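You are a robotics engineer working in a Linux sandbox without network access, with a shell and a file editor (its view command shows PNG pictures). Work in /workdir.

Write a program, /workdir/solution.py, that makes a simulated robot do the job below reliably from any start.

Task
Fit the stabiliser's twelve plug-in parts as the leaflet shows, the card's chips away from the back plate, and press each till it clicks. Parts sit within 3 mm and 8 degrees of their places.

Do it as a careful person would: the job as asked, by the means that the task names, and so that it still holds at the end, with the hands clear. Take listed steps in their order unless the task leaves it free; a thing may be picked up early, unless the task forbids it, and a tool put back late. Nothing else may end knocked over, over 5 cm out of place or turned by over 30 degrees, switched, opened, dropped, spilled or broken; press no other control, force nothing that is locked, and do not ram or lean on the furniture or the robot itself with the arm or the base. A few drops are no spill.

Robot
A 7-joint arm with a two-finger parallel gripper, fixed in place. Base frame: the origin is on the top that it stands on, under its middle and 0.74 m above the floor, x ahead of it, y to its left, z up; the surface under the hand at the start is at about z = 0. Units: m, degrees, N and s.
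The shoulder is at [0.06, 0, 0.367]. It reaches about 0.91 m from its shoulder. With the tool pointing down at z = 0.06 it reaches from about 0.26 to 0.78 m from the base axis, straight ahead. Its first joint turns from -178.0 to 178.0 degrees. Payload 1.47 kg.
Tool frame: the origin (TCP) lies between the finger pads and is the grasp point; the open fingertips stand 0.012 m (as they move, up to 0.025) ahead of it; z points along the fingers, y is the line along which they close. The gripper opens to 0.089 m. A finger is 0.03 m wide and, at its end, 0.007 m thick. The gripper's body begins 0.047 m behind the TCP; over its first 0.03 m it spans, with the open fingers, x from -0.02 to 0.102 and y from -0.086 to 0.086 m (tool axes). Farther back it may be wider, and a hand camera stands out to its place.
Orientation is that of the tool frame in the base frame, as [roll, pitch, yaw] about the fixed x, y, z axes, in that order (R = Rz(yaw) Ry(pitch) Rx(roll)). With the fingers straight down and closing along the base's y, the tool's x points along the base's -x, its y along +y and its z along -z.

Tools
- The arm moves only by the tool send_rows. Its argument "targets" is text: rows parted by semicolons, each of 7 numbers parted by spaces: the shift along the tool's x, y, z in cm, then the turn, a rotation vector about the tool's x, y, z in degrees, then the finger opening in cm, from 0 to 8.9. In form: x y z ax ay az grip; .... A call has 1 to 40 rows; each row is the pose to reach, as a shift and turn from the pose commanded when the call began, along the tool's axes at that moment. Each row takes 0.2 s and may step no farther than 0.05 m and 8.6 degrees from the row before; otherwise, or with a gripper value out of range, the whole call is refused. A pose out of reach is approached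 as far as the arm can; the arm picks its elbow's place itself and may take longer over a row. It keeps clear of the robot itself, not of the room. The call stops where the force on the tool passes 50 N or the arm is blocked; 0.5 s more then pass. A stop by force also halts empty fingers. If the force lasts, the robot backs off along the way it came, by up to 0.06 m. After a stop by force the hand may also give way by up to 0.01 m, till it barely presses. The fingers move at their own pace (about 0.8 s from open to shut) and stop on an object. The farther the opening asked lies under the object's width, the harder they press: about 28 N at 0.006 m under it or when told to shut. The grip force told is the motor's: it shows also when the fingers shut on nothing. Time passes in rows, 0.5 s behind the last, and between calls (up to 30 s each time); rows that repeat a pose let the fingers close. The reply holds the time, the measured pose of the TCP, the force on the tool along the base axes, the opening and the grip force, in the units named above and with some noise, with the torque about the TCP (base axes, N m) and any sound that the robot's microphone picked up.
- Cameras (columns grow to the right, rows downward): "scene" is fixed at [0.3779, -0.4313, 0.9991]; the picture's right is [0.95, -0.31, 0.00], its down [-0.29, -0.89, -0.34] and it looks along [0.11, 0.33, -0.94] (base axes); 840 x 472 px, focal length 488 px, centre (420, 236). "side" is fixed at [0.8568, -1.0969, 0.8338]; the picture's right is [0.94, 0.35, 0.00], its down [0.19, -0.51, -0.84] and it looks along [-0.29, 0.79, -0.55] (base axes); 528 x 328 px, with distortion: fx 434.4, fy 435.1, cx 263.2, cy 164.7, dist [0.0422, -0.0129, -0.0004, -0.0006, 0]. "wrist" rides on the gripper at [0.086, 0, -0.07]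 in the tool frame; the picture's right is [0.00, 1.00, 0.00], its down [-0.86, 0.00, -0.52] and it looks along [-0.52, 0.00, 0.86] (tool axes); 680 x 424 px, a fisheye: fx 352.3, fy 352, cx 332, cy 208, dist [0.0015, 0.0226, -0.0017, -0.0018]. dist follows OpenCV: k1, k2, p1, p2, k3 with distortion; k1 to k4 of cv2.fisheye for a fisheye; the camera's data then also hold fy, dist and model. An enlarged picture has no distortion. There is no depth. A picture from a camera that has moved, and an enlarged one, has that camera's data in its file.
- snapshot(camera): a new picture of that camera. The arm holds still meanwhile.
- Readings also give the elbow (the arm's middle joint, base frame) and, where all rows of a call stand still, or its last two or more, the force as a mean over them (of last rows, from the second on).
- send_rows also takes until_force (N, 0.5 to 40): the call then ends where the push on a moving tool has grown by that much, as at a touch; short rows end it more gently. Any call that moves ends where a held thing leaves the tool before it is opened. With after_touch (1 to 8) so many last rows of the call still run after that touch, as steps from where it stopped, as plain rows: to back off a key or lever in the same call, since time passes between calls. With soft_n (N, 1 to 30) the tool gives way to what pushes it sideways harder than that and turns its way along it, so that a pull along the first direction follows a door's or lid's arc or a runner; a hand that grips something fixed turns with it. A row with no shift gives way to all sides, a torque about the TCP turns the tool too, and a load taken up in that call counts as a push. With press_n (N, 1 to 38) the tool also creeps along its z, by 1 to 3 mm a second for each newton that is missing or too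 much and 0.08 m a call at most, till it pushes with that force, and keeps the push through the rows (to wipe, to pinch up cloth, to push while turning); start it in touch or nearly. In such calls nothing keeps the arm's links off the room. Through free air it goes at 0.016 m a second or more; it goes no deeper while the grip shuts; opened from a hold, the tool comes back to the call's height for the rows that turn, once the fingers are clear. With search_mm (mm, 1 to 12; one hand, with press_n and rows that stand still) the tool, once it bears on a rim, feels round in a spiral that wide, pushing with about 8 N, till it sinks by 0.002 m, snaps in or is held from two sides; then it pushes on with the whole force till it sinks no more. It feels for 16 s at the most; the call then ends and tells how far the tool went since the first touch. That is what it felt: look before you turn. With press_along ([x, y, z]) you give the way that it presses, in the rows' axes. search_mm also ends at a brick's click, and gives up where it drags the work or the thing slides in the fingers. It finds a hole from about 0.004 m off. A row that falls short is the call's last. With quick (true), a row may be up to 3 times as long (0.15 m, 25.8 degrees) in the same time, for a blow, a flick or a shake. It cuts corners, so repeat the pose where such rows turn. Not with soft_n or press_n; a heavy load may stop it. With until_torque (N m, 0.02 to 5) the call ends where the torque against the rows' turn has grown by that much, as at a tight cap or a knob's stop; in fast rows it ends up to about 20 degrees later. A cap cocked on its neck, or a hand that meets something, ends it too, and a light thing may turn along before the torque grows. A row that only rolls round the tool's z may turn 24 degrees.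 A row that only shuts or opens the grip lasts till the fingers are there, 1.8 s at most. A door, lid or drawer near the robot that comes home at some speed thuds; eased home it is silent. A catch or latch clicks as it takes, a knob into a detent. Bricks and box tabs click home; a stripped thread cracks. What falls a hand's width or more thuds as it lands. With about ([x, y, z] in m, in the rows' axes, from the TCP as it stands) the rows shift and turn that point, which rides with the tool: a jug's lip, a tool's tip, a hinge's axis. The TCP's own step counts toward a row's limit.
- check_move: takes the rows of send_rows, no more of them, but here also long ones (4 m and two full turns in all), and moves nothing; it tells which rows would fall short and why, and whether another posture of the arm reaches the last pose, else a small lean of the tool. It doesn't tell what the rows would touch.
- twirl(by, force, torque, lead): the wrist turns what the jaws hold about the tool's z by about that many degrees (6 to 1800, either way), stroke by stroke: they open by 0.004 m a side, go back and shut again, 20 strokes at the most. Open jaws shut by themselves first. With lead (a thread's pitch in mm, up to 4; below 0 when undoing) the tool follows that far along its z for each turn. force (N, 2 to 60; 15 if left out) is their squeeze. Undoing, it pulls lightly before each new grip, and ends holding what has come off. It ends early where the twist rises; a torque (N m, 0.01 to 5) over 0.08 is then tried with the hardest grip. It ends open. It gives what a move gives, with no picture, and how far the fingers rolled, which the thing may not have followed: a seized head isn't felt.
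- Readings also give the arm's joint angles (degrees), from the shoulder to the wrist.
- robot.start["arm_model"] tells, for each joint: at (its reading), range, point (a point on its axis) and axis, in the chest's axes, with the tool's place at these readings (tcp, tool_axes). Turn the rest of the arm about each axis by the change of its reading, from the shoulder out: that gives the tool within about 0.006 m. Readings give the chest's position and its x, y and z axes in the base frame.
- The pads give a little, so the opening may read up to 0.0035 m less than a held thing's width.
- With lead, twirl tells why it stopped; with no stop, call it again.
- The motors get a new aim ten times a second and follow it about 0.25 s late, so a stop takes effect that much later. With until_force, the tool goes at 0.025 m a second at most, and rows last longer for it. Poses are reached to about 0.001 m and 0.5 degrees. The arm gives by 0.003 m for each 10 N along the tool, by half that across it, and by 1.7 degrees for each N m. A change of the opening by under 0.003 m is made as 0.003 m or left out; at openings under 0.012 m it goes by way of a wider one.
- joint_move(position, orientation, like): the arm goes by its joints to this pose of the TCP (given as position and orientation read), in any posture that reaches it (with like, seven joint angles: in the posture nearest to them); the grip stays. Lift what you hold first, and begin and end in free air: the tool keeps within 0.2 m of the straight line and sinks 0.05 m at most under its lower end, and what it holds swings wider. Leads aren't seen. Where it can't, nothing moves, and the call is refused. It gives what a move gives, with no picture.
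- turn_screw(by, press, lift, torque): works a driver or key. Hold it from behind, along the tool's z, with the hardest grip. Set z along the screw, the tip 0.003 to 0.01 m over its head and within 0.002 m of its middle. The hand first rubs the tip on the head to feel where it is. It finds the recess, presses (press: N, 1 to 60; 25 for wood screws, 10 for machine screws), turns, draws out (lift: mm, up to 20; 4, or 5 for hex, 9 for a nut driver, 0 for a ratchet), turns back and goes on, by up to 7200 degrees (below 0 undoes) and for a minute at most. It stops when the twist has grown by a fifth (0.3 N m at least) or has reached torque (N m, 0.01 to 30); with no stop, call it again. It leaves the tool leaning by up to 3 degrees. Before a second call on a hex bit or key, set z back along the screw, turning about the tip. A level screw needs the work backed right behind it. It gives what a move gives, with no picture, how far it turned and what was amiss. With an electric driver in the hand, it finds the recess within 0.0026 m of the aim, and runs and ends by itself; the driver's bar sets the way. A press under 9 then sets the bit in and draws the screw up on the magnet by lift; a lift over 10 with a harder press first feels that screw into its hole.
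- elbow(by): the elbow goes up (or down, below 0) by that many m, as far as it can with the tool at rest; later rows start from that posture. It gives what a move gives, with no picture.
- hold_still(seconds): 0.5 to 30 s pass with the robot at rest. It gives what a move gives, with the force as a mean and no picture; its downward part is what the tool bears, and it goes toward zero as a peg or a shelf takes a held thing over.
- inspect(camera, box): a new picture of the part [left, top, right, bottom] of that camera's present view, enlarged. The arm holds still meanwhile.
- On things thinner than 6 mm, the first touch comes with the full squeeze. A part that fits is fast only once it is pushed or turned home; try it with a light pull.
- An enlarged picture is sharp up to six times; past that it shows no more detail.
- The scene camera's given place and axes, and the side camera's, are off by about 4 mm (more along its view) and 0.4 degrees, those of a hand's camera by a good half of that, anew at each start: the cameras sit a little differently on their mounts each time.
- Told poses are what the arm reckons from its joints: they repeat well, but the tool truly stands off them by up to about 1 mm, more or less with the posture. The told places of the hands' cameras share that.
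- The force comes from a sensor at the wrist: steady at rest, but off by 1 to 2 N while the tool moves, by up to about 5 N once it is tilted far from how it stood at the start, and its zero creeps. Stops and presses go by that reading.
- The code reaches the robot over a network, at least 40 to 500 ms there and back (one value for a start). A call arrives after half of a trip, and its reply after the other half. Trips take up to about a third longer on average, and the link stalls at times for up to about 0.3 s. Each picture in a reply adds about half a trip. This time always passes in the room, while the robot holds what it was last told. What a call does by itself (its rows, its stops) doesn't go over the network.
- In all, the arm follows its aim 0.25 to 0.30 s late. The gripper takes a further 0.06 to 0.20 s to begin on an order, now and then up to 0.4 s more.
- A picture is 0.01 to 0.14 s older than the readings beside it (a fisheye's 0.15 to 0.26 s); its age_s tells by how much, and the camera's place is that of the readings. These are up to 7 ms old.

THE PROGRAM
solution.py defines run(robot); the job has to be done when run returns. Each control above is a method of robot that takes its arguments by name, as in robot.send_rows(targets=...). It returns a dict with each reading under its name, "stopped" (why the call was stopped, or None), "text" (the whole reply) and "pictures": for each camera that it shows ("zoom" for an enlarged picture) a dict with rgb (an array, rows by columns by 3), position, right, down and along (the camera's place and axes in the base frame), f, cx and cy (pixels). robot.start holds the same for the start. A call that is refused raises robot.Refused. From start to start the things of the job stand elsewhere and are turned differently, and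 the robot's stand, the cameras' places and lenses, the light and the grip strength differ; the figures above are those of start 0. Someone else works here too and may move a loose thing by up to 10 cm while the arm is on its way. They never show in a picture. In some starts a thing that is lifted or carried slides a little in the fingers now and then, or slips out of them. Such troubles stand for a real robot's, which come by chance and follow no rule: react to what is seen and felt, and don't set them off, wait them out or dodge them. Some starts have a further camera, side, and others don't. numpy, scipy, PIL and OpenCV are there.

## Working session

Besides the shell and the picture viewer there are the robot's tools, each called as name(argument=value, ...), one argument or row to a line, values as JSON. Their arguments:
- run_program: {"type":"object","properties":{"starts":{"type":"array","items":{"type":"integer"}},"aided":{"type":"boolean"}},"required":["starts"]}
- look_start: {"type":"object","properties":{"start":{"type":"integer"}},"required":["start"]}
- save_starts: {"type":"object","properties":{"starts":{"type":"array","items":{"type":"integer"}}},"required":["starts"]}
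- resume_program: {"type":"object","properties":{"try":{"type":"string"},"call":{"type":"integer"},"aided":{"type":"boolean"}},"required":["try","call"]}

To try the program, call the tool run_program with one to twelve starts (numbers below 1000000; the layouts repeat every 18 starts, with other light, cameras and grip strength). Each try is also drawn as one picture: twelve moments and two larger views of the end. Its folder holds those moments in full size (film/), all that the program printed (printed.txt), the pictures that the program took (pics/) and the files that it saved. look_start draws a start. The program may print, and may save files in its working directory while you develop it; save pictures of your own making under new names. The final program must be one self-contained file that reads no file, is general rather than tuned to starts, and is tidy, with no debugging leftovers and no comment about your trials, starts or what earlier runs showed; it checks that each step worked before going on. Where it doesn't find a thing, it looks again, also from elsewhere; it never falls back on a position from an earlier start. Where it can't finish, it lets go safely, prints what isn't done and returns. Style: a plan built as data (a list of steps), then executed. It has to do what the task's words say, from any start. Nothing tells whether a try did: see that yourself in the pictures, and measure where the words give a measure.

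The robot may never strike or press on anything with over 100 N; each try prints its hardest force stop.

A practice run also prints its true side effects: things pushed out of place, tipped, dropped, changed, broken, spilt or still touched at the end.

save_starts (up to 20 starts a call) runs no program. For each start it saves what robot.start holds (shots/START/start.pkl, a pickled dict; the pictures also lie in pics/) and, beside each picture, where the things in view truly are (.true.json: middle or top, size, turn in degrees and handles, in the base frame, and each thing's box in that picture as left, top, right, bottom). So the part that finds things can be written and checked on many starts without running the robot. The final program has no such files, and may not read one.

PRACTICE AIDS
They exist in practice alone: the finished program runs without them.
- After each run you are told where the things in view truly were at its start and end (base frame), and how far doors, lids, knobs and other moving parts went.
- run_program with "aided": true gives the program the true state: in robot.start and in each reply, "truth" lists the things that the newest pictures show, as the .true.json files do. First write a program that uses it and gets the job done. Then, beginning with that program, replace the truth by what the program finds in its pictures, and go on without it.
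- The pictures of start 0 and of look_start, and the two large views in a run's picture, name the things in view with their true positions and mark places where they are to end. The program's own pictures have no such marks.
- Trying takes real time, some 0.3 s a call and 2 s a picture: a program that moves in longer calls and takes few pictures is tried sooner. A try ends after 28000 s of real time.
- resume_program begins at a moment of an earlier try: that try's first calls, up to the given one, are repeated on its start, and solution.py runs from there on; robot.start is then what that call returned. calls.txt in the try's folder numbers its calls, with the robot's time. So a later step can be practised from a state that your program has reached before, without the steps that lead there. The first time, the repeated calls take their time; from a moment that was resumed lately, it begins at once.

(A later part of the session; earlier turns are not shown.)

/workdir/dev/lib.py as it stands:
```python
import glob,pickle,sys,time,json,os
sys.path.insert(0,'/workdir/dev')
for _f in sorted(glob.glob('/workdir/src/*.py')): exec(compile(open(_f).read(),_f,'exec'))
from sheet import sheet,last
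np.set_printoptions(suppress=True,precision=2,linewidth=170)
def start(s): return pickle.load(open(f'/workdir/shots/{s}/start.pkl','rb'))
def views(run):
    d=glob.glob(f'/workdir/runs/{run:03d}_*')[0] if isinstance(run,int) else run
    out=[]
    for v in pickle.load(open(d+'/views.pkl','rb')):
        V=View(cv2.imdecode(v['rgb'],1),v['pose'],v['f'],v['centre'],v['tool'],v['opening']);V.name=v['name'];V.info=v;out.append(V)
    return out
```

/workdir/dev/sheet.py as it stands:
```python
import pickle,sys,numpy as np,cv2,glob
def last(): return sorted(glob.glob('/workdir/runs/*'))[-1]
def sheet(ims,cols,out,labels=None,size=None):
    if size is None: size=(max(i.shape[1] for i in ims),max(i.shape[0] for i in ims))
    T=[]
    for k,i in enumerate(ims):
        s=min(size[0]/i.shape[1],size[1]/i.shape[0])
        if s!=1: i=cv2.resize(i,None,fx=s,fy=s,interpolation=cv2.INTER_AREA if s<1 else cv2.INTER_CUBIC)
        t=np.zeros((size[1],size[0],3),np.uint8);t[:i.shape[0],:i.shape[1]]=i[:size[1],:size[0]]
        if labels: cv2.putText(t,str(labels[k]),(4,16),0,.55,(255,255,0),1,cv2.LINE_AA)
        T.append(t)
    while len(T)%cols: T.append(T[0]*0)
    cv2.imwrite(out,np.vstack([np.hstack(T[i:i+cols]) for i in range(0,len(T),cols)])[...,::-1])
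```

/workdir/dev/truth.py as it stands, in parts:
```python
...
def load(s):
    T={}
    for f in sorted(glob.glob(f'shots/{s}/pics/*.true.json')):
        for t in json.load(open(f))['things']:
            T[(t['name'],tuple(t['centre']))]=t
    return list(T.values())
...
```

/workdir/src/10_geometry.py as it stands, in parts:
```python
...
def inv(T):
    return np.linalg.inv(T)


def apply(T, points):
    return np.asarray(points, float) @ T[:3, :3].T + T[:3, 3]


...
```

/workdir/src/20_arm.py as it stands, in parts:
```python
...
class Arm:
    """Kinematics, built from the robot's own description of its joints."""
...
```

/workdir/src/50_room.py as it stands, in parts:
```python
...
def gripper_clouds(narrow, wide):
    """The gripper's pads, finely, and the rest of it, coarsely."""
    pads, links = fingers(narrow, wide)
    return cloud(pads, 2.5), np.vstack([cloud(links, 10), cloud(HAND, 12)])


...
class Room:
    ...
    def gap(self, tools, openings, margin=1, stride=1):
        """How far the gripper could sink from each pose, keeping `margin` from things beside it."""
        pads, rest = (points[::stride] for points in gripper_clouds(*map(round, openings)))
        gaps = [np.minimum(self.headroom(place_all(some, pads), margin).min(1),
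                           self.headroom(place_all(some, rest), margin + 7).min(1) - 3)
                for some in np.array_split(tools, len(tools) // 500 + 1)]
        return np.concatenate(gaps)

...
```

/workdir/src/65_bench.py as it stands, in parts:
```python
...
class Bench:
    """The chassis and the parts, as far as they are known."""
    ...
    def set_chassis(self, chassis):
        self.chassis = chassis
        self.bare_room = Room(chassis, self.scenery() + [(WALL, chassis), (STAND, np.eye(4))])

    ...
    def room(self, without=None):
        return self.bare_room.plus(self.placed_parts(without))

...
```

run_program(
  starts=[0,6],
  aided=true,
)

```text
start 0: the program ran to its end; ended at 139 s after 103 calls; force stops 0; side effects: none; picture: runs/008_start0/film.png
truly, at the start (base frame, m): blue relay middle [0.442, 0.187, 0.022], turned 33.0 degrees; orange relay middle [0.343, -0.02, 0.022], turned 61.0 degrees; black relay middle [0.486, 0.152, 0.022], turned 28.0 degrees; cartridge fuse middle [0.385, 0.025, 0.023], turned -45.0 degrees; cartridge fuse middle [0.336, 0.074, 0.023], turned -45.0 degrees; fuse cover middle [0.318, -0.09, 0.023], turned 93.0 degrees; control card middle [0.712, -0.179, 0.034], turned -45.0 degrees; green link block middle [0.645, -0.004, 0.018], turned -33.0 degrees; grey link block middle [0.683, -0.289, 0.018], turned -125.0 degrees; pilot lamp middle [0.565, -0.273, 0.019], turned -105.0 degrees; heat sink middle [0.511, -0.232, 0.016], turned 57.0 degrees; trimmer cap middle [0.771, -0.23, 0.019], turned 14.0 degrees; stabiliser chassis middle [0.539, -0.083, 0.036], turned -45.0 degrees; stabiliser leaflet middle [0.721, 0.099, 0.133], turned -45.0 degrees; stabiliser job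 board middle [0.53, -0.092, 0.011], turned -45.0 degrees
truly, at the end (base frame, m): blue relay middle [0.399, 0.133, 0.022], turned 17.0 degrees; orange relay middle [0.345, -0.019, 0.022], turned 62.0 degrees; black relay middle [0.486, 0.154, 0.022], turned 28.0 degrees; cartridge fuse middle [0.386, 0.026, 0.023], turned -44.0 degrees; cartridge fuse middle [0.336, 0.075, 0.023], turned -44.0 degrees; fuse cover middle [0.32, -0.089, 0.023], turned 93.0 degrees; control card middle [0.715, -0.174, 0.034], turned -44.0 degrees; green link block middle [0.646, -0.001, 0.018], turned -32.0 degrees; grey link block middle [0.686, -0.285, 0.018], turned -124.0 degrees; pilot lamp middle [0.569, -0.275, 0.019], turned -82.0 degrees; heat sink middle [0.513, -0.23, 0.016], turned 58.0 degrees; trimmer cap middle [0.774, -0.226, 0.019], turned 14.0 degrees; stabiliser chassis middle [0.541, -0.08, 0.036], turned -44.0 degrees; stabiliser leaflet middle [0.721, 0.099, 0.133], turned -45.0 degrees; stabiliser job board middle [0.533, -0.089, 0.011], turned -44.0 degrees

start 6: the program ran to its end; ended at 184 s after 103 calls; force stops 0; side effects: none; picture: runs/008_start6/film.png
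truly, at the start (base frame, m): blue relay middle [0.503, -0.146, 0.022], turned -151.0 degrees; orange relay middle [0.742, -0.111, 0.022], turned 88.0 degrees; black relay middle [0.72, -0.274, 0.022], turned 84.0 degrees; cartridge fuse middle [0.695, -0.24, 0.023], turned -180.0 degrees; cartridge fuse middle [0.765, -0.24, 0.023], turned -180.0 degrees; fuse cover middle [0.663, -0.112, 0.023], turned -50.0 degrees; control card middle [0.32, -0.326, 0.034], turned 180.0 degrees; green link block middle [0.668, -0.274, 0.018], turned -134.0 degrees; grey link block middle [0.233, -0.369, 0.018], turned -107.0 degrees; pilot lamp middle [0.448, -0.146, 0.019], turned -96.0 degrees; heat sink middle [0.285, -0.384, 0.016], turned -156.0 degrees; trimmer cap middle [0.37, -0.111, 0.019], turned -16.0 degrees; stabiliser leaflet middle [0.522, -0.528, 0.133], turned 179.0 degrees; stabiliser chassis middle [0.51, -0.272, 0.036], turned 180.0 degrees; stabiliser job board middle [0.51, -0.26, 0.011], turned 180.0 degrees
truly, at the end (base frame, m): blue relay middle [0.503, -0.146, 0.022], turned -151.0 degrees; orange relay middle [0.742, -0.111, 0.022], turned 88.0 degrees; black relay middle [0.72, -0.274, 0.022], turned 84.0 degrees; cartridge fuse middle [0.695, -0.24, 0.023], turned -180.0 degrees; cartridge fuse middle [0.765, -0.24, 0.023], turned -180.0 degrees; fuse cover middle [0.663, -0.112, 0.023], turned -50.0 degrees; control card middle [0.32, -0.326, 0.034], turned 180.0 degrees; green link block middle [0.668, -0.274, 0.018], turned -134.0 degrees; grey link block middle [0.233, -0.369, 0.018], turned -107.0 degrees; pilot lamp middle [0.448, -0.146, 0.019], turned -96.0 degrees; heat sink middle [0.285, -0.384, 0.016], turned -156.0 degrees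; trimmer cap middle [0.37, -0.111, 0.019], turned -16.0 degrees; stabiliser chassis middle [0.51, -0.272, 0.036], turned 180.0 degrees; stabiliser job board middle [0.51, -0.26, 0.011], turned 180.0 degrees; stabiliser leaflet middle [0.522, -0.528, 0.133], turned 179.0 degrees
```

```bash
cd /workdir && cut -c1-170 runs/008_start0/log.txt; echo; cut -c1-170 runs/008_start6/log.txt | head -12; ls runs/008_start0 runs/008_start0/film; head -20 runs/008_start0/calls.txt | cut -c1-200
```

```text
travel 1.97 q [-30. -17. -54. 139. -17.  52.   5.] dq [ 56.  -7. -54.  -1. -17.   2.  13.] err [0.76 0.22] 
travel 0.76 q [  5.  19. -15. 121.   1.  44. 131.] dq [ 14.   1. -15.  -0.   6.   0.  -4.] err [0.61 0.23] 
travel 0.57 q [-19.  22.  -2. 116.  17.  52.  44.] dq [ 2.  0. -2. -0.  1.  0. -1.] err [0.74 0.25] 
travel 0.6 q [-18.   2.   6. 157.   6.   0.  -7.] dq [-7. -0.  6.  0. -2. -0.  2.] err [0.79 0.18] 
travel 0.36 q [-16.  23.   3. 113.  -2.  54.  -0.] dq [-3.  0.  3. -0. -1.  0.  1.] err [0.25 0.11] 
travel 0.6 q [ -49.   14.   20.  135.   37.   34. -114.] dq [-20.   1.  20.   1.  -7.  -3.   5.] err [0.7  0.21] 
travel 0.54 q [ -30.   13.   19.  131.  -14.   34. -119.] dq [-19.   1.  19.  -0.  -7.   1.   5.] err [0.48 0.12] 
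travel 0.42 q [ -38.   10.   32.  151.   22.   35. -145.] dq [-31.   1.  30.   1.  -8.  -2.   6.] err [0.6  0.22] 
travel 0.59 q [-12.  -1.  32. 157. -16.  36. -27.] dq [-32.  -0.  32.   0.   1.  -0.  -1.] err [0.6 0.3] 
travel 0.51 q [-19.   8.  22. 146.  -3.  41.   6.] dq [-22.   1.  22.   0.  -4.  -0.   3.] err [0.51 0.32] 
travel 0.53 q [-20.   4.  18. 152.  21.  34.  40.] dq [-19.   0.  18.   0.  -2.  -1.   2.] err [0.47 0.  ] 
travel 0.37 q [-22.   1.  15. 155.   9.  38.  15.] dq [-15.   0.  15.   0.  -1.   0.   0.] err [0.51 0.22] 
travel 0.56 q [-18.   0.  18. 156. -12.  37. -20.] dq [-18.  -0.  18.   0.   0.   0.  -0.] err [0.53 0.28] 
travel 0.37 q [-26.  -1.   9. 156.  -7.  39. -12.] dq [-9. -0.  9.  0.  0. -0. -0.] err [0.73 0.19] 
travel 1.11 q [ -9.   7.  10. 154. -35.  37. 152.] dq [-12.   0.  12.  -0.  -2.   1.   1.] err [0.82 0.21] 
travel 0.44 q [-34.  31.  10. 114. -12.  38. 136.] dq [-10.   1.  10.  -0.  -8.   1.   6.] err [0.91 0.23] 
travel 0.7 q [-60.  38.  33. 106. -16.  55.  40.] dq [-30.   5.  33.  -0. -25.   1.  17.] err [0.7  0.16] 
travel 0.31 q [-51.  35.  26. 112. -28.  36.  53.] dq [-25.   3.  26.  -1. -25.   3.  17.] err [0.4  0.14] 
travel 0.67 q [-50.  35.  20. 111.   5.  29. 112.] dq [-18.   2.  19.   1. -20.  -2.  14.] err [0.38 0.24] 
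travel 0.52 q [-33.  56.  18.  70. -22.  55.  80.] dq [-11.   2.  18.  -1. -18.   2.   9.] err [0.19 0.14] 
travel 0.59 q [ -1.  59.  -7.  80. -53.  51. 124.] dq [ 4.  0. -6.  1.  5. -3. -2.] err [1.58 0.31] 
travel 0.86 q [  2.  55. -11.  88. -71.  29. 120.] dq [ 6.  1. -8.  0.  7. -4. -2.] err [0.73 0.22] 
travel 0.53 q [-29.  67.  25.  52. -27.  62.  23.] dq [-12.   3.  25.  -1. -26.   3.  10.] err [1.09 0.2 ] 
travel 0.38 q [-29.  51.  23.  80. -25.  52.  61.] dq [-16.   3.  23.  -1. -22.   3.  12.] err [0.69 0.18] 
travel 0.67 q [-28.  48.  13.  84.   3.  39. 128.] dq [-10.   1.  12.   0. -14.  -1.   8.] err [0.77 0.1 ] 
travel 0.39 q [ -6.  43.  11.  92. -14.  47. 132.] dq [ -9.   1.  11.  -0. -10.   1.   6.] err [0.91 0.3 ] 
travel 0.71 q [-26.  53.  33.  81. -21.  67.  39.] dq [-24.   6.  33.  -1. -28.   2.  16.] err [0.25 0.1 ] 
travel 0.58 q [ -6.  22.  30. 132. -28.  31. 106.] dq [-31.   3.  30.  -1. -21.   3.  15.] err [0.46 0.17] 
travel 0.76 q [ 32.  38.  17. 118. -63.  64. 156.] dq [-20.   2.  21.  -1. -11.   9.   6.] err [0.33 0.28] 
travel 0.52 q [  1.  21.  29. 133. -24.  32. 139.] dq [-30.   3.  29.  -1. -19.   3.  14.] err [0.3 0.1] 
travel 0.5 q [ 37.  38.  19. 118. -58.  67. 160.] dq [-23.   2.  25.  -1. -13.  10.   8.] err [0.4  0.31] 

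travel 1.47 q [  2. -22.  35. 146.  16.  53.  -8.] dq [-36.  -4.  35.  -0.  16.   2. -13.] err [0.72 0.21] 
travel 1.44 q [-29.  24.   4. 112.  -8.  47. 136.] dq [-4.  0.  4. -0. -2.  0.  2.] err [0.68 0.15] 
travel 0.67 q [-54.  30.  21. 106.   3.  54.  54.] dq [-19.   2.  21.   1. -12.  -2.   8.] err [0.46 0.32] 
travel 0.69 q [-60.  10.  27. 148. -20.   4.  11.] dq [-32.   1.  26.  -0. -31.   1.  24.] err [0.42 0.22] 
travel 0.42 q [-50.  32.  26. 102. -16.  60.   8.] dq [-22.   3.  26.  -0. -16.   2.  10.] err [0.48 0.08] 
travel 0.64 q [-99.  34.  56. 128.  -5.  31. -84.] dq [-56.  14.  56.   3. -46.  -9.  32.] err [0.61 0.33] 
travel 0.62 q [ -75.   28.   50.  120.  -38.   44. -105.] dq [-48.  10.  50.  -2. -31.   8.  22.] err [0.88 0.2 ] 
travel 0.81 q [-31.  65.  22.  54. -21.  61. -12.] dq [-11.   2.  22.  -0. -22.   1.   9.] err [0.2  0.33] 
travel 0.6 q [-72.  76.  52.  88. -15.  21. -72.] dq [-38.  19.  51.   5. -85. -19.  47.] err [0.66 0.15] 
travel 0.54 q [-36.  49.  18.  84. -18.  47. -12.] dq [-14.   2.  18.  -0. -19.   1.  11.] err [0.63 0.33] 
travel 0.71 q [-29.  63.   8.  53.   7.  70.  62.] dq [-4.  0.  8.  0. -8. -1.  3.] err [0.59 0.1 ] 
travel 0.43 q [-11.  54.   7.  73. -10.  53.  59.] dq [-5.  0.  7. -1. -7.  1.  3.] err [0.78 0.34] 
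runs/008_start0:
calls.txt
film
film.png
log.txt
pics
printed.txt
solution.py
truth.pkl
views.pkl

runs/008_start0/film:
00_0s.png
01_12s.png
02_26s.png
03_39s.png
04_51s.png
05_63s.png
06_77s.png
07_89s.png
08_100s.png
09_113s.png
10_130s.png
11_139s.png
1 4.3 s send_rows
2 8.6 s send_rows
3 10.2 s send_rows
4 11.3 s hold_still
5 11.4 s inspect
6 11.6 s inspect
7 11.7 s inspect
8 11.9 s inspect
9 12.0 s inspect
10 12.2 s inspect
11 12.4 s snapshot
12 16.7 s send_rows
13 17.8 s hold_still
14 17.9 s inspect
15 21.1 s send_rows
16 22.2 s hold_still
17 22.3 s inspect
18 25.6 s send_rows
19 26.8 s hold_still
20 26.9 s inspect
```

View /workdir/runs/008_start0/film.png

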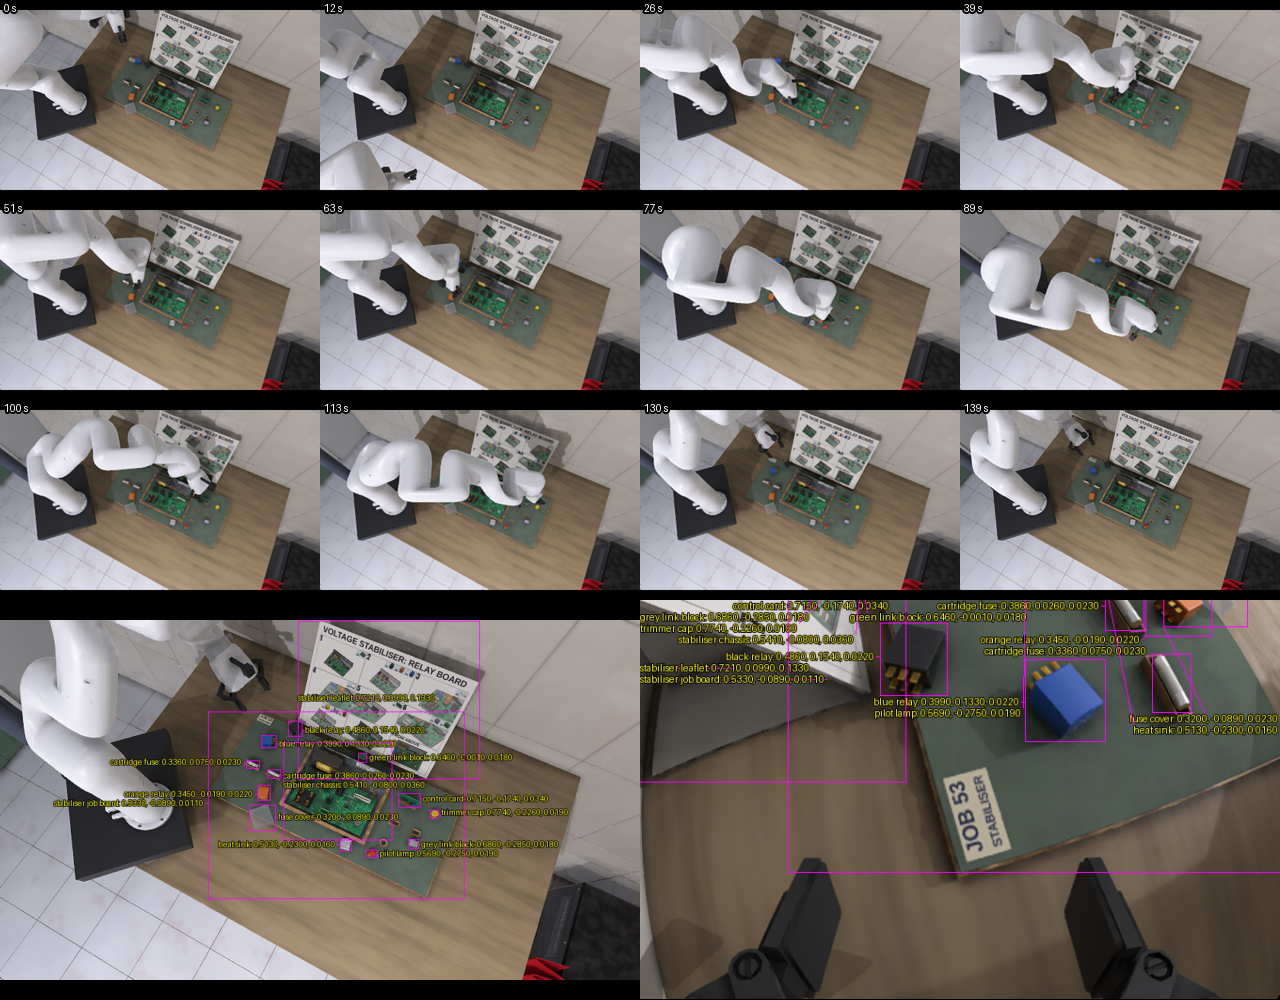

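```bash
cd /workdir && cat > dev/t3.py <<'EOF'
import cv2,glob,numpy as np,sys
fs=sorted(glob.glob(sys.argv[1]+'/film/*.png'));A=cv2.imread(fs[0],0).astype('f4');print(A.shape)
k=A.shape[1]/840
for f in fs:
    B=cv2.imread(f,0).astype('f4');o=[]
    for x,y in((555,350),(575,258),(362,133),(330,188),(500,290)):
        x,y=int(x*k),int(y*k);t=cv2.resize(A[y-12:y+12,x-12:x+12],None,fx=5,fy=5,interpolation=2);s=cv2.resize(B[y-18:y+18,x-18:x+18],None,fx=5,fy=5,interpolation=2)
        r=cv2.matchTemplate(s,t,cv2.TM_CCOEFF_NORMED);_,m,_,l=cv2.minMaxLoc(r);o.append(f'({(l[0]-30)/5:.1f},{(l[1]-30)/5:.1f}) {m:.2f}')
    print(f[-12:],*o)
EOF
python3 dev/t3.py runs/008_start0; ls runs/008_start0/pics | head; cat runs/008_start0/printed.txt; sed -n '20,103p' runs/008_start0/calls.txt | awk '{printf "%s:%s:%s ",$1,$2,substr($4,1,4)}'
```

```text
(400, 640)
lm/00_0s.png (-0.2,0.0) 0.99 (0.0,0.0) 1.00 (0.0,0.0) 1.00 (0.0,0.0) 1.00 (0.0,0.0) 1.00
m/01_12s.png (-0.2,0.0) 0.98 (0.0,0.0) 1.00 (0.0,0.0) 0.99 (0.0,0.0) 0.97 (0.0,0.0) 1.00
m/02_26s.png (-0.4,0.4) 0.91 (0.4,0.0) 0.94 (1.0,0.6) 0.92 (6.0,-3.8) -0.14 (-0.2,0.2) 0.86
m/03_39s.png (-0.4,0.4) 0.91 (0.6,0.2) 0.94 (6.0,6.0) -0.18 (1.2,-3.4) 0.49 (-0.2,0.2) 0.86
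m/04_51s.png (-0.4,0.4) 0.91 (0.6,0.2) 0.94 (-6.0,-5.2) 0.18 (-1.6,6.0) 0.37 (-0.2,0.2) 0.86
m/05_63s.png (-0.4,0.4) 0.91 (0.6,0.2) 0.94 (-1.6,5.2) -0.01 (-6.0,3.8) 0.15 (-0.2,0.2) 0.86
m/06_77s.png (-0.4,0.6) 0.91 (1.0,0.4) 0.93 (1.2,0.6) 0.93 (-6.0,-3.0) 0.04 (5.2,1.4) 0.14
m/07_89s.png (-0.4,0.4) 0.91 (6.0,2.4) 0.84 (1.0,0.6) 0.92 (0.0,-0.2) 0.88 (2.4,-6.0) 0.17
/08_100s.png (1.0,-2.0) 0.90 (2.6,-1.0) 0.88 (-6.0,-1.6) -0.34 (-2.2,1.6) 0.39 (0.6,-1.6) 0.84
/09_113s.png (0.8,-2.0) 0.89 (-6.0,4.2) -0.23 (6.0,3.6) -0.31 (2.6,6.0) 0.05 (-2.0,4.4) 0.67
/10_130s.png (0.8,-2.0) 0.90 (0.6,-2.0) 0.94 (6.0,4.4) 0.23 (-3.8,-2.2) 0.71 (0.6,-1.6) 0.85
/11_139s.png (0.8,-2.0) 0.95 (0.0,-2.2) 0.97 (6.0,3.0) 0.64 (-0.8,0.2) 0.78 (0.8,-2.0) 0.97
000_scene.json
000_scene.png
000_side.json
000_side.png
000_wrist.json
000_wrist.png
006_zoom.json
006_zoom.png
007_zoom.json
007_zoom.png
20:26.9:insp 21:28.8:send 22:29.9:hold 23:30.0:insp 24:33.3:send 25:34.4:hold 26:34.5:insp 27:37.7:send 28:38.8:hold 29:38.9:insp 30:39.1:insp 31:41.3:send 32:42.4:hold 33:42.5:insp 34:45.9:send 35:47.0:hold 36:47.1:insp 37:50.1:send 38:51.2:hold 39:51.3:insp 40:54.3:send 41:55.4:hold 42:55.5:insp 43:57.5:send 44:58.6:hold 45:58.7:insp 46:61.7:send 47:62.8:hold 48:62.9:insp 49:64.9:send 50:66.0:hold 51:66.1:insp 52:70.7:send 53:71.8:send 54:72.9:hold 55:73.0:insp 56:75.4:send 57:76.5:hold 58:76.6:insp 59:80.6:send 60:81.9:hold 61:82.0:insp 62:83.6:send 63:84.7:hold 64:84.8:insp 65:88.8:send 66:89.9:hold 67:90.0:insp 68:93.0:send 69:94.1:hold 70:94.2:insp 71:96.6:send 72:97.8:hold 73:97.9:insp 74:100.0:send 75:101.1:hold 76:101.2:insp 77:104.2:send 78:105.3:hold 79:105.4:insp 80:107.4:send 81:108.5:hold 82:108.6:insp 83:112.6:send 84:113.7:hold 85:113.8:insp 86:116.0:send 87:117.1:hold 88:117.2:insp 89:121.2:send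 90:122.3:hold 91:122.4:insp 92:125.4:send 93:126.5:hold 94:126.7:insp 95:129.6:send 96:130.7:hold 97:130.8:insp 98:133.6:send 99:134.7:hold 100:134.9:insp 101:137.7:send 102:138.8:hold 103:138.9:insp 
```

```bash
cd /workdir && cat > dev/t3.py <<'EOF'
import cv2,glob,numpy as np,sys
fs=sorted(glob.glob(sys.argv[1]+'/film/*.png'));A=cv2.imread(fs[0]);
ims=[]
for i,j in((0,1),(1,2),(2,7),(7,8),(8,10),(10,11)):
    A=cv2.imread(fs[i],0);B=cv2.imread(fs[j],0);ims.append(np.dstack([A,B,B]))
cv2.imwrite('view/a.png',np.vstack([np.hstack(ims[:3]),np.hstack(ims[3:])]))
EOF
python3 dev/t3.py runs/008_start0
```

```text
(no output)
```

View /workdir/view/a.png

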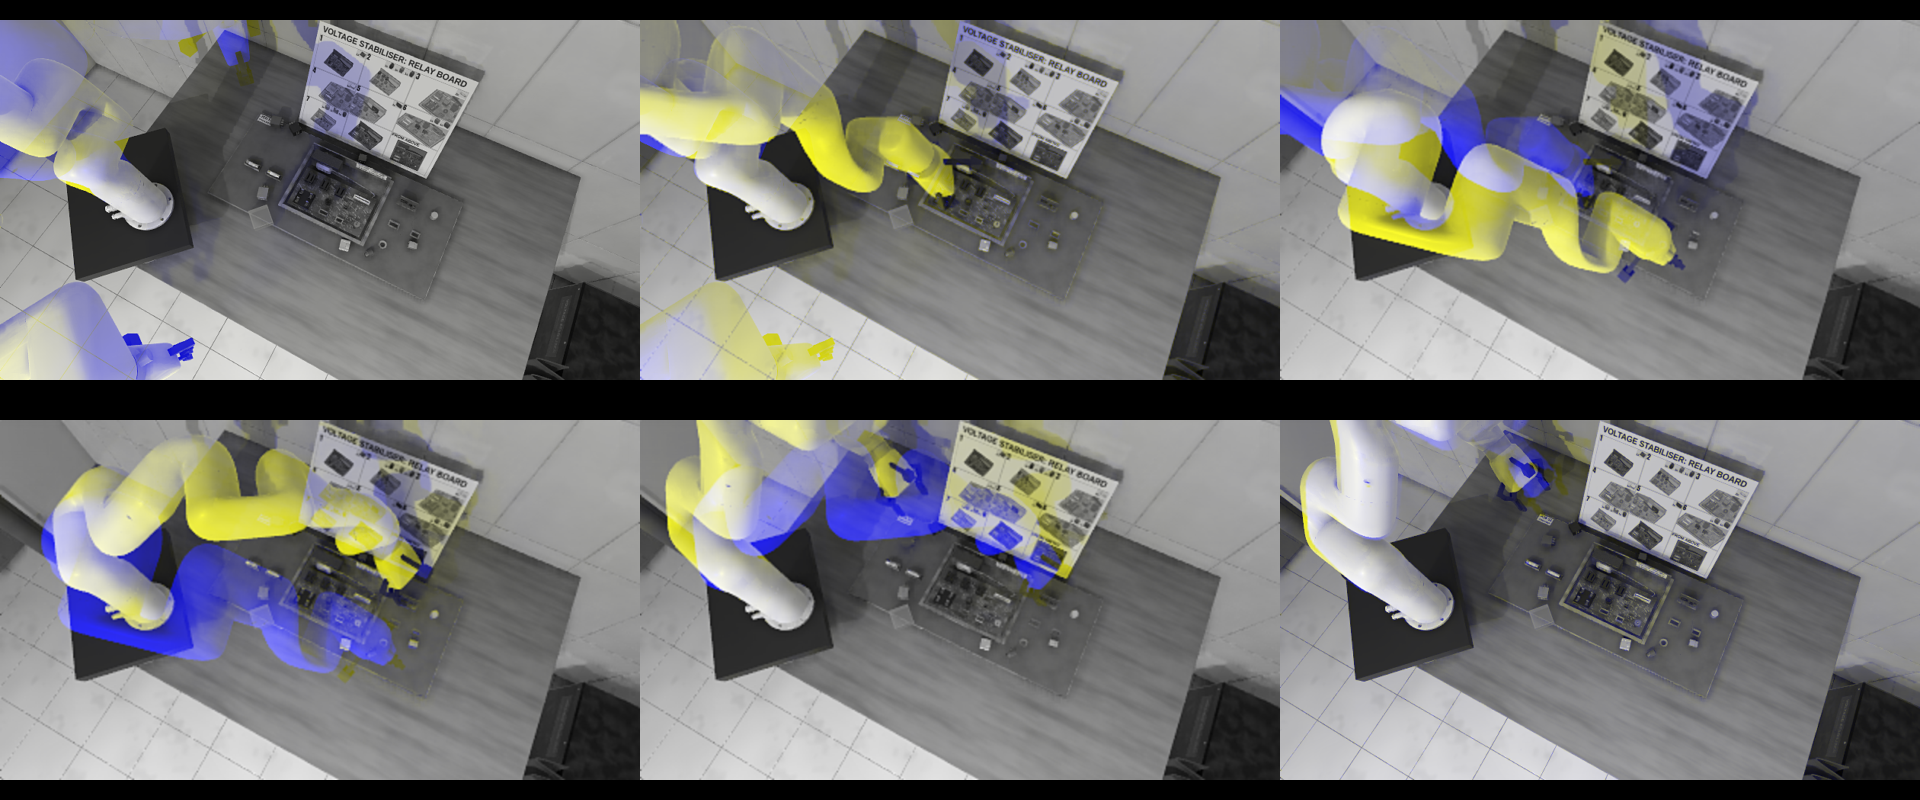

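```bash
cd /workdir && cat > dev/t3.py <<'EOF'
import cv2,glob,numpy as np,sys
fs=sorted(glob.glob(sys.argv[1]+'/film/*.png'));A=cv2.imread(fs[0],0).astype('f4')
for f in fs:
    B=cv2.imread(f,0).astype('f4');o=[]
    for x,y in((465,85),(578,180),(192,246),(78,277),(425,297),(433,215),(345,245),(262,218),(265,120)):
        t=cv2.resize(A[y-10:y+10,x-10:x+10],None,fx=5,fy=5,interpolation=2);s=cv2.resize(B[y-16:y+16,x-16:x+16],None,fx=5,fy=5,interpolation=2)
        r=cv2.matchTemplate(s,t,cv2.TM_CCOEFF_NORMED);_,m,_,l=cv2.minMaxLoc(r);o.append(f'({(l[0]-30)/5:4.1f},{(l[1]-30)/5:4.1f})' if m>.8 else ' '*11)
    print(f[-12:],*o)
EOF
echo "             leaflet     tablecorner baseplate   baseplate   matcorner   cap         sink        cover       label"; python3 dev/t3.py runs/008_start0; python3 - <<'EOF'
import json,glob
for f in sorted(glob.glob('/workdir/runs/008_start0/pics/*scene.json')): d=json.load(open(f));print(f[-14:],{k:d[k] for k in d if k in('position','along','right')})
EOF
ls runs/008_start0/pics | tr '\n' ' '
```

```text
             leaflet     tablecorner baseplate   baseplate   matcorner   cap         sink        cover       label
lm/00_0s.png ( 0.0, 0.0) ( 0.0, 0.0) ( 0.0, 0.0) ( 0.0, 0.0) ( 0.0, 0.0) ( 0.0, 0.0) ( 0.0, 0.0) ( 0.0, 0.0) ( 0.0, 0.0)
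m/01_12s.png ( 0.0, 0.0) ( 0.0, 0.0) ( 0.0, 0.0) ( 0.0,-0.2) ( 0.0, 0.0) ( 0.0, 0.0) ( 0.0, 0.0) ( 0.0, 0.0) ( 0.0, 0.0)
m/02_26s.png ( 0.0, 0.0) (-0.2, 0.2) (-0.2, 0.0) ( 0.0,-0.2) ( 0.2,-0.2) (-0.2,-0.2) ( 0.0, 0.2) ( 0.0, 0.0)            
m/03_39s.png ( 0.0, 0.0) (-0.2, 0.2) (-0.2, 0.0) ( 0.0,-0.2) ( 0.2,-0.2) (-0.2,-0.2) ( 0.0, 0.2) ( 0.0, 0.0)            
m/04_51s.png ( 0.0, 0.0) (-0.2, 0.2) (-0.2, 0.0) ( 0.0,-0.2) ( 0.2,-0.2) (-0.2,-0.2) ( 0.0, 0.2) ( 0.0, 0.0)            
m/05_63s.png ( 0.0, 0.0) (-0.2, 0.2) ( 0.0, 0.0) ( 0.0,-0.2) ( 0.2,-0.2) (-0.2,-0.2) ( 0.0, 0.2) ( 0.0, 0.0)            
m/06_77s.png ( 0.0, 0.0) (-0.2, 0.2) (-0.2, 0.0) ( 0.0,-0.2) ( 0.2,-0.2) (-0.2,-0.2) ( 0.0, 0.2) ( 0.0, 0.0)            
m/07_89s.png (-0.2, 0.0) (-0.2, 0.2)             ( 0.0,-0.2) ( 0.2,-0.2) (-0.4,-0.2)                         ( 0.0, 0.0)
/08_100s.png ( 0.0, 0.0) (-0.2, 0.2) (-0.2, 0.0) ( 0.0,-0.2) ( 1.2,-1.6) ( 0.4,-1.6) ( 0.8,-1.2) ( 0.8,-0.2)            
/09_113s.png ( 0.0, 0.0) (-0.2, 0.2) (-0.2, 0.0) ( 0.0,-0.2) ( 1.2,-1.6)             ( 0.8,-1.2) ( 0.8,-0.2)            
/10_130s.png ( 0.0, 0.0) (-0.2, 0.2) (-0.2, 0.0) ( 0.0,-0.2) ( 1.2,-1.4) ( 0.2,-1.6) ( 0.8,-1.2) ( 0.8,-0.2)            
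/11_139s.png ( 0.0, 0.0) ( 0.0, 0.0) ( 0.0, 0.0) ( 0.0, 0.0) ( 1.2,-2.2) ( 0.2,-1.8) ( 0.8,-1.2) ( 0.8,-0.4) (-0.2,-0.2)
000_scene.json {'position': [0.3779, -0.4313, 0.9991], 'right': [0.9519, -0.3065, 0.0], 'along': [0.1052, 0.3268, -0.9392]}
012_scene.json {'position': [0.3779, -0.4313, 0.9991], 'right': [0.9519, -0.3065, 0.0], 'along': [0.1052, 0.3268, -0.9392]}
000_scene.json 000_scene.png 000_side.json 000_side.png 000_wrist.json 000_wrist.png 006_zoom.json 006_zoom.png 007_zoom.json 007_zoom.png 008_zoom.json 008_zoom.png 009_zoom.json 009_zoom.png 010_zoom.json 010_zoom.png 011_zoom.json 011_zoom.png 012_scene.json 012_scene.png 016_zoom.json 016_zoom.png 019_zoom.json 019_zoom.png 023_zoom.json 023_zoom.png 026_zoom.json 026_zoom.png 030_zoom.json 030_zoom.png 034_zoom.json 034_zoom.png 035_zoom.json 035_zoom.png 038_zoom.json 038_zoom.png 042_zoom.json 042_zoom.png 046_zoom.json 046_zoom.png 049_zoom.json 049_zoom.png 053_zoom.json 053_zoom.png 057_zoom.json 057_zoom.png 060_zoom.json 060_zoom.png 065_zoom.json 065_zoom.png 069_zoom.json 069_zoom.png 073_zoom.json 073_zoom.png 076_zoom.json 076_zoom.png 080_zoom.json 080_zoom.png 084_zoom.json 084_zoom.png 087_zoom.json 087_zoom.png 091_zoom.json 091_zoom.png 095_zoom.json 095_zoom.png 098_zoom.json 098_zoom.png 102_zoom.json 102_zoom.png 105_zoom.json 105_zoom.png 109_zoom.json 109_zoom.png 112_zoom.json 112_zoom.png 116_zoom.json 116_zoom.png 119_zoom.json 119_zoom.png 123_zoom.json 123_zoom.png 
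```

```bash
cd /workdir && cat > dev/t4.py <<'EOF'
from lib import *
V=views('runs/008_start0');S=start(0);arm=Arm(S);C=V[0].info['C'];b=Bench([]);b.set_chassis(C);R=b.room()
for v in V[12:]:
    if v.tool is None: continue
    T=inv(C)@v.tool;P=np.vstack([apply(T,c) for c in gripper_clouds(89,89)])
    print(v.name[:12].ljust(12),'tcp',T[:3,3].round(),'z',T[:3,2],'x',T[:3,0],'low',P[P[:,2].argmin()].round(),'gap',R.gap(v.tool[None],(89,89),12).round())
ims=[v for v in V if v.name in('trimmer cap','control card','green link block','pilot lamp')]
sheet([v.rgb for v in ims],4,'view/a.png',[v.name for v in ims],size=(400,400))
EOF
python3 dev/t4.py; cat runs/008_start0/pics/087_zoom.json
```

```text
cartridge fu tcp [-195.  -50.  101.] z [-0.36  0.09 -0.93] x [-0.9   0.24  0.37] low [-173.   -3.   84.] gap [73.]
cartridge fu tcp [-254.  -38.  122.] z [ 0.07 -0.25 -0.97] x [-0.25  0.93 -0.26] low [-207.  -13.  106.] gap [85.]
cartridge fu tcp [-187.  -38.  120.] z [-0.18 -0.18 -0.97] x [ 0.68  0.68 -0.25] low [-143.  -66.  104.] gap [76.]
cartridge fu tcp [-189.  -36.  121.] z [-0.25  0.07 -0.97] x [ 0.93 -0.25 -0.26] low [-191.  -89.  105.] gap [94.]
orange relay tcp [-187.  -98.  120.] z [-0.25 -0.07 -0.97] x [ 0.93  0.25 -0.26] low [-190.  -45.  105.] gap [84.]
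orange relay tcp [-184.  -99.  121.] z [-0.07 -0.25 -0.97] x [ 0.25  0.93 -0.26] low [-132. -102.  105.] gap [83.]
fuse cover   tcp [-151. -166.  123.] z [-0.18 -0.18 -0.97] x [ 0.68  0.68 -0.26] low [-106. -194.  107.] gap [96.]
fuse cover   tcp [-167. -103.  101.] z [ 0.1  -0.36 -0.93] x [ 0.24 -0.89  0.38] low [-219. -108.   84.] gap [61.]
heat sink    tcp [ 91. -95. 111.] z [-0.01 -0.05 -1.  ] x [-0.26 -0.96  0.05] low [144. -95.  98.] gap [68.]
heat sink    tcp [  80. -128.  116.] z [-0.25  0.07 -0.97] x [ 0.93 -0.25 -0.26] low [  78. -181.  100.] gap [62.]
pilot lamp   tcp [ 120. -109.  112.] z [ 0.05 -0.01 -1.  ] x [ 0.96 -0.26  0.05] low [  93. -155.   99.] gap [76.]
pilot lamp   tcp [ 152. -114.  117.] z [ 0.07  0.25 -0.97] x [-0.25 -0.93 -0.26] low [ 198. -138.  102.] gap [82.]
grey link bl tcp [222. -21. 111.] z [ 0.04 -0.04 -1.  ] x [ 0.71 -0.71  0.05] low [175. -48.  98.] gap [82.]
grey link bl tcp [185.  16.  65.] z [ 0.5  -0.5  -0.71] x [ 0.5  -0.5   0.71] low [147. -19.  45.] gap [28.]
trimmer cap  tcp [181.  80.  65.] z [ 0.68 -0.18 -0.71] x [ 0.68 -0.19  0.7 ] low [165.  31.  46.] gap [25.]
trimmer cap  tcp [234.  49. 112.] z [ 0.05  0.02 -1.  ] x [0.96 0.26 0.05] low [234.  -4.  99.] gap [83.]
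control card tcp [158.  60. 125.] z [ 0.05 -0.01 -1.  ] x [ 0.97 -0.26  0.05] low [131.  14. 112.] gap [91.]
control card tcp [190.  56. 131.] z [ 0.07  0.25 -0.97] x [-0.25 -0.93 -0.26] low [138.  58. 115.] gap [97.]
green link b tcp [ 11. 161. 109.] z [ 0.02 -0.05 -1.  ] x [ 0.26 -0.96  0.05] low [-43. 161.  96.] gap [39.]
green link b tcp [ 18. 128. 116.] z [-0.25 -0.06 -0.97] x [ 0.93  0.25 -0.26] low [ 42.  81. 100.] gap [37.]
black relay  tcp [-237.  137.  114.] z [ 0.05 -0.01 -1.  ] x [ 0.96 -0.26  0.05] low [-264.   91.  101.] gap [31.]
black relay  tcp [-289.  150.   69.] z [ 0.68 -0.18 -0.71] x [ 0.69 -0.18  0.7 ] low [-304.  101.   49.] gap [38.]
blue relay   tcp [-284.  142.  116.] z [ 0.04 -0.04 -1.  ] x [ 0.71 -0.71  0.05] low [-331.  116.  102.] gap [44.]
blue relay   tcp [-345.  142.   69.] z [ 0.68 -0.18 -0.71] x [ 0.68 -0.19  0.71] low [-360.   93.   50.] gap [50.]
{"position": [0.6814, -0.2141, 0.1756], "right": [-1.0, 0.0008, -0.0062], "down": [0.0023, 0.9713, -0.2379], "along": [0.0058, -0.2379, -0.9712], "f": 1971.5, "cx": 346.0, "cy": 714.2, "age_s": 0.18}
```

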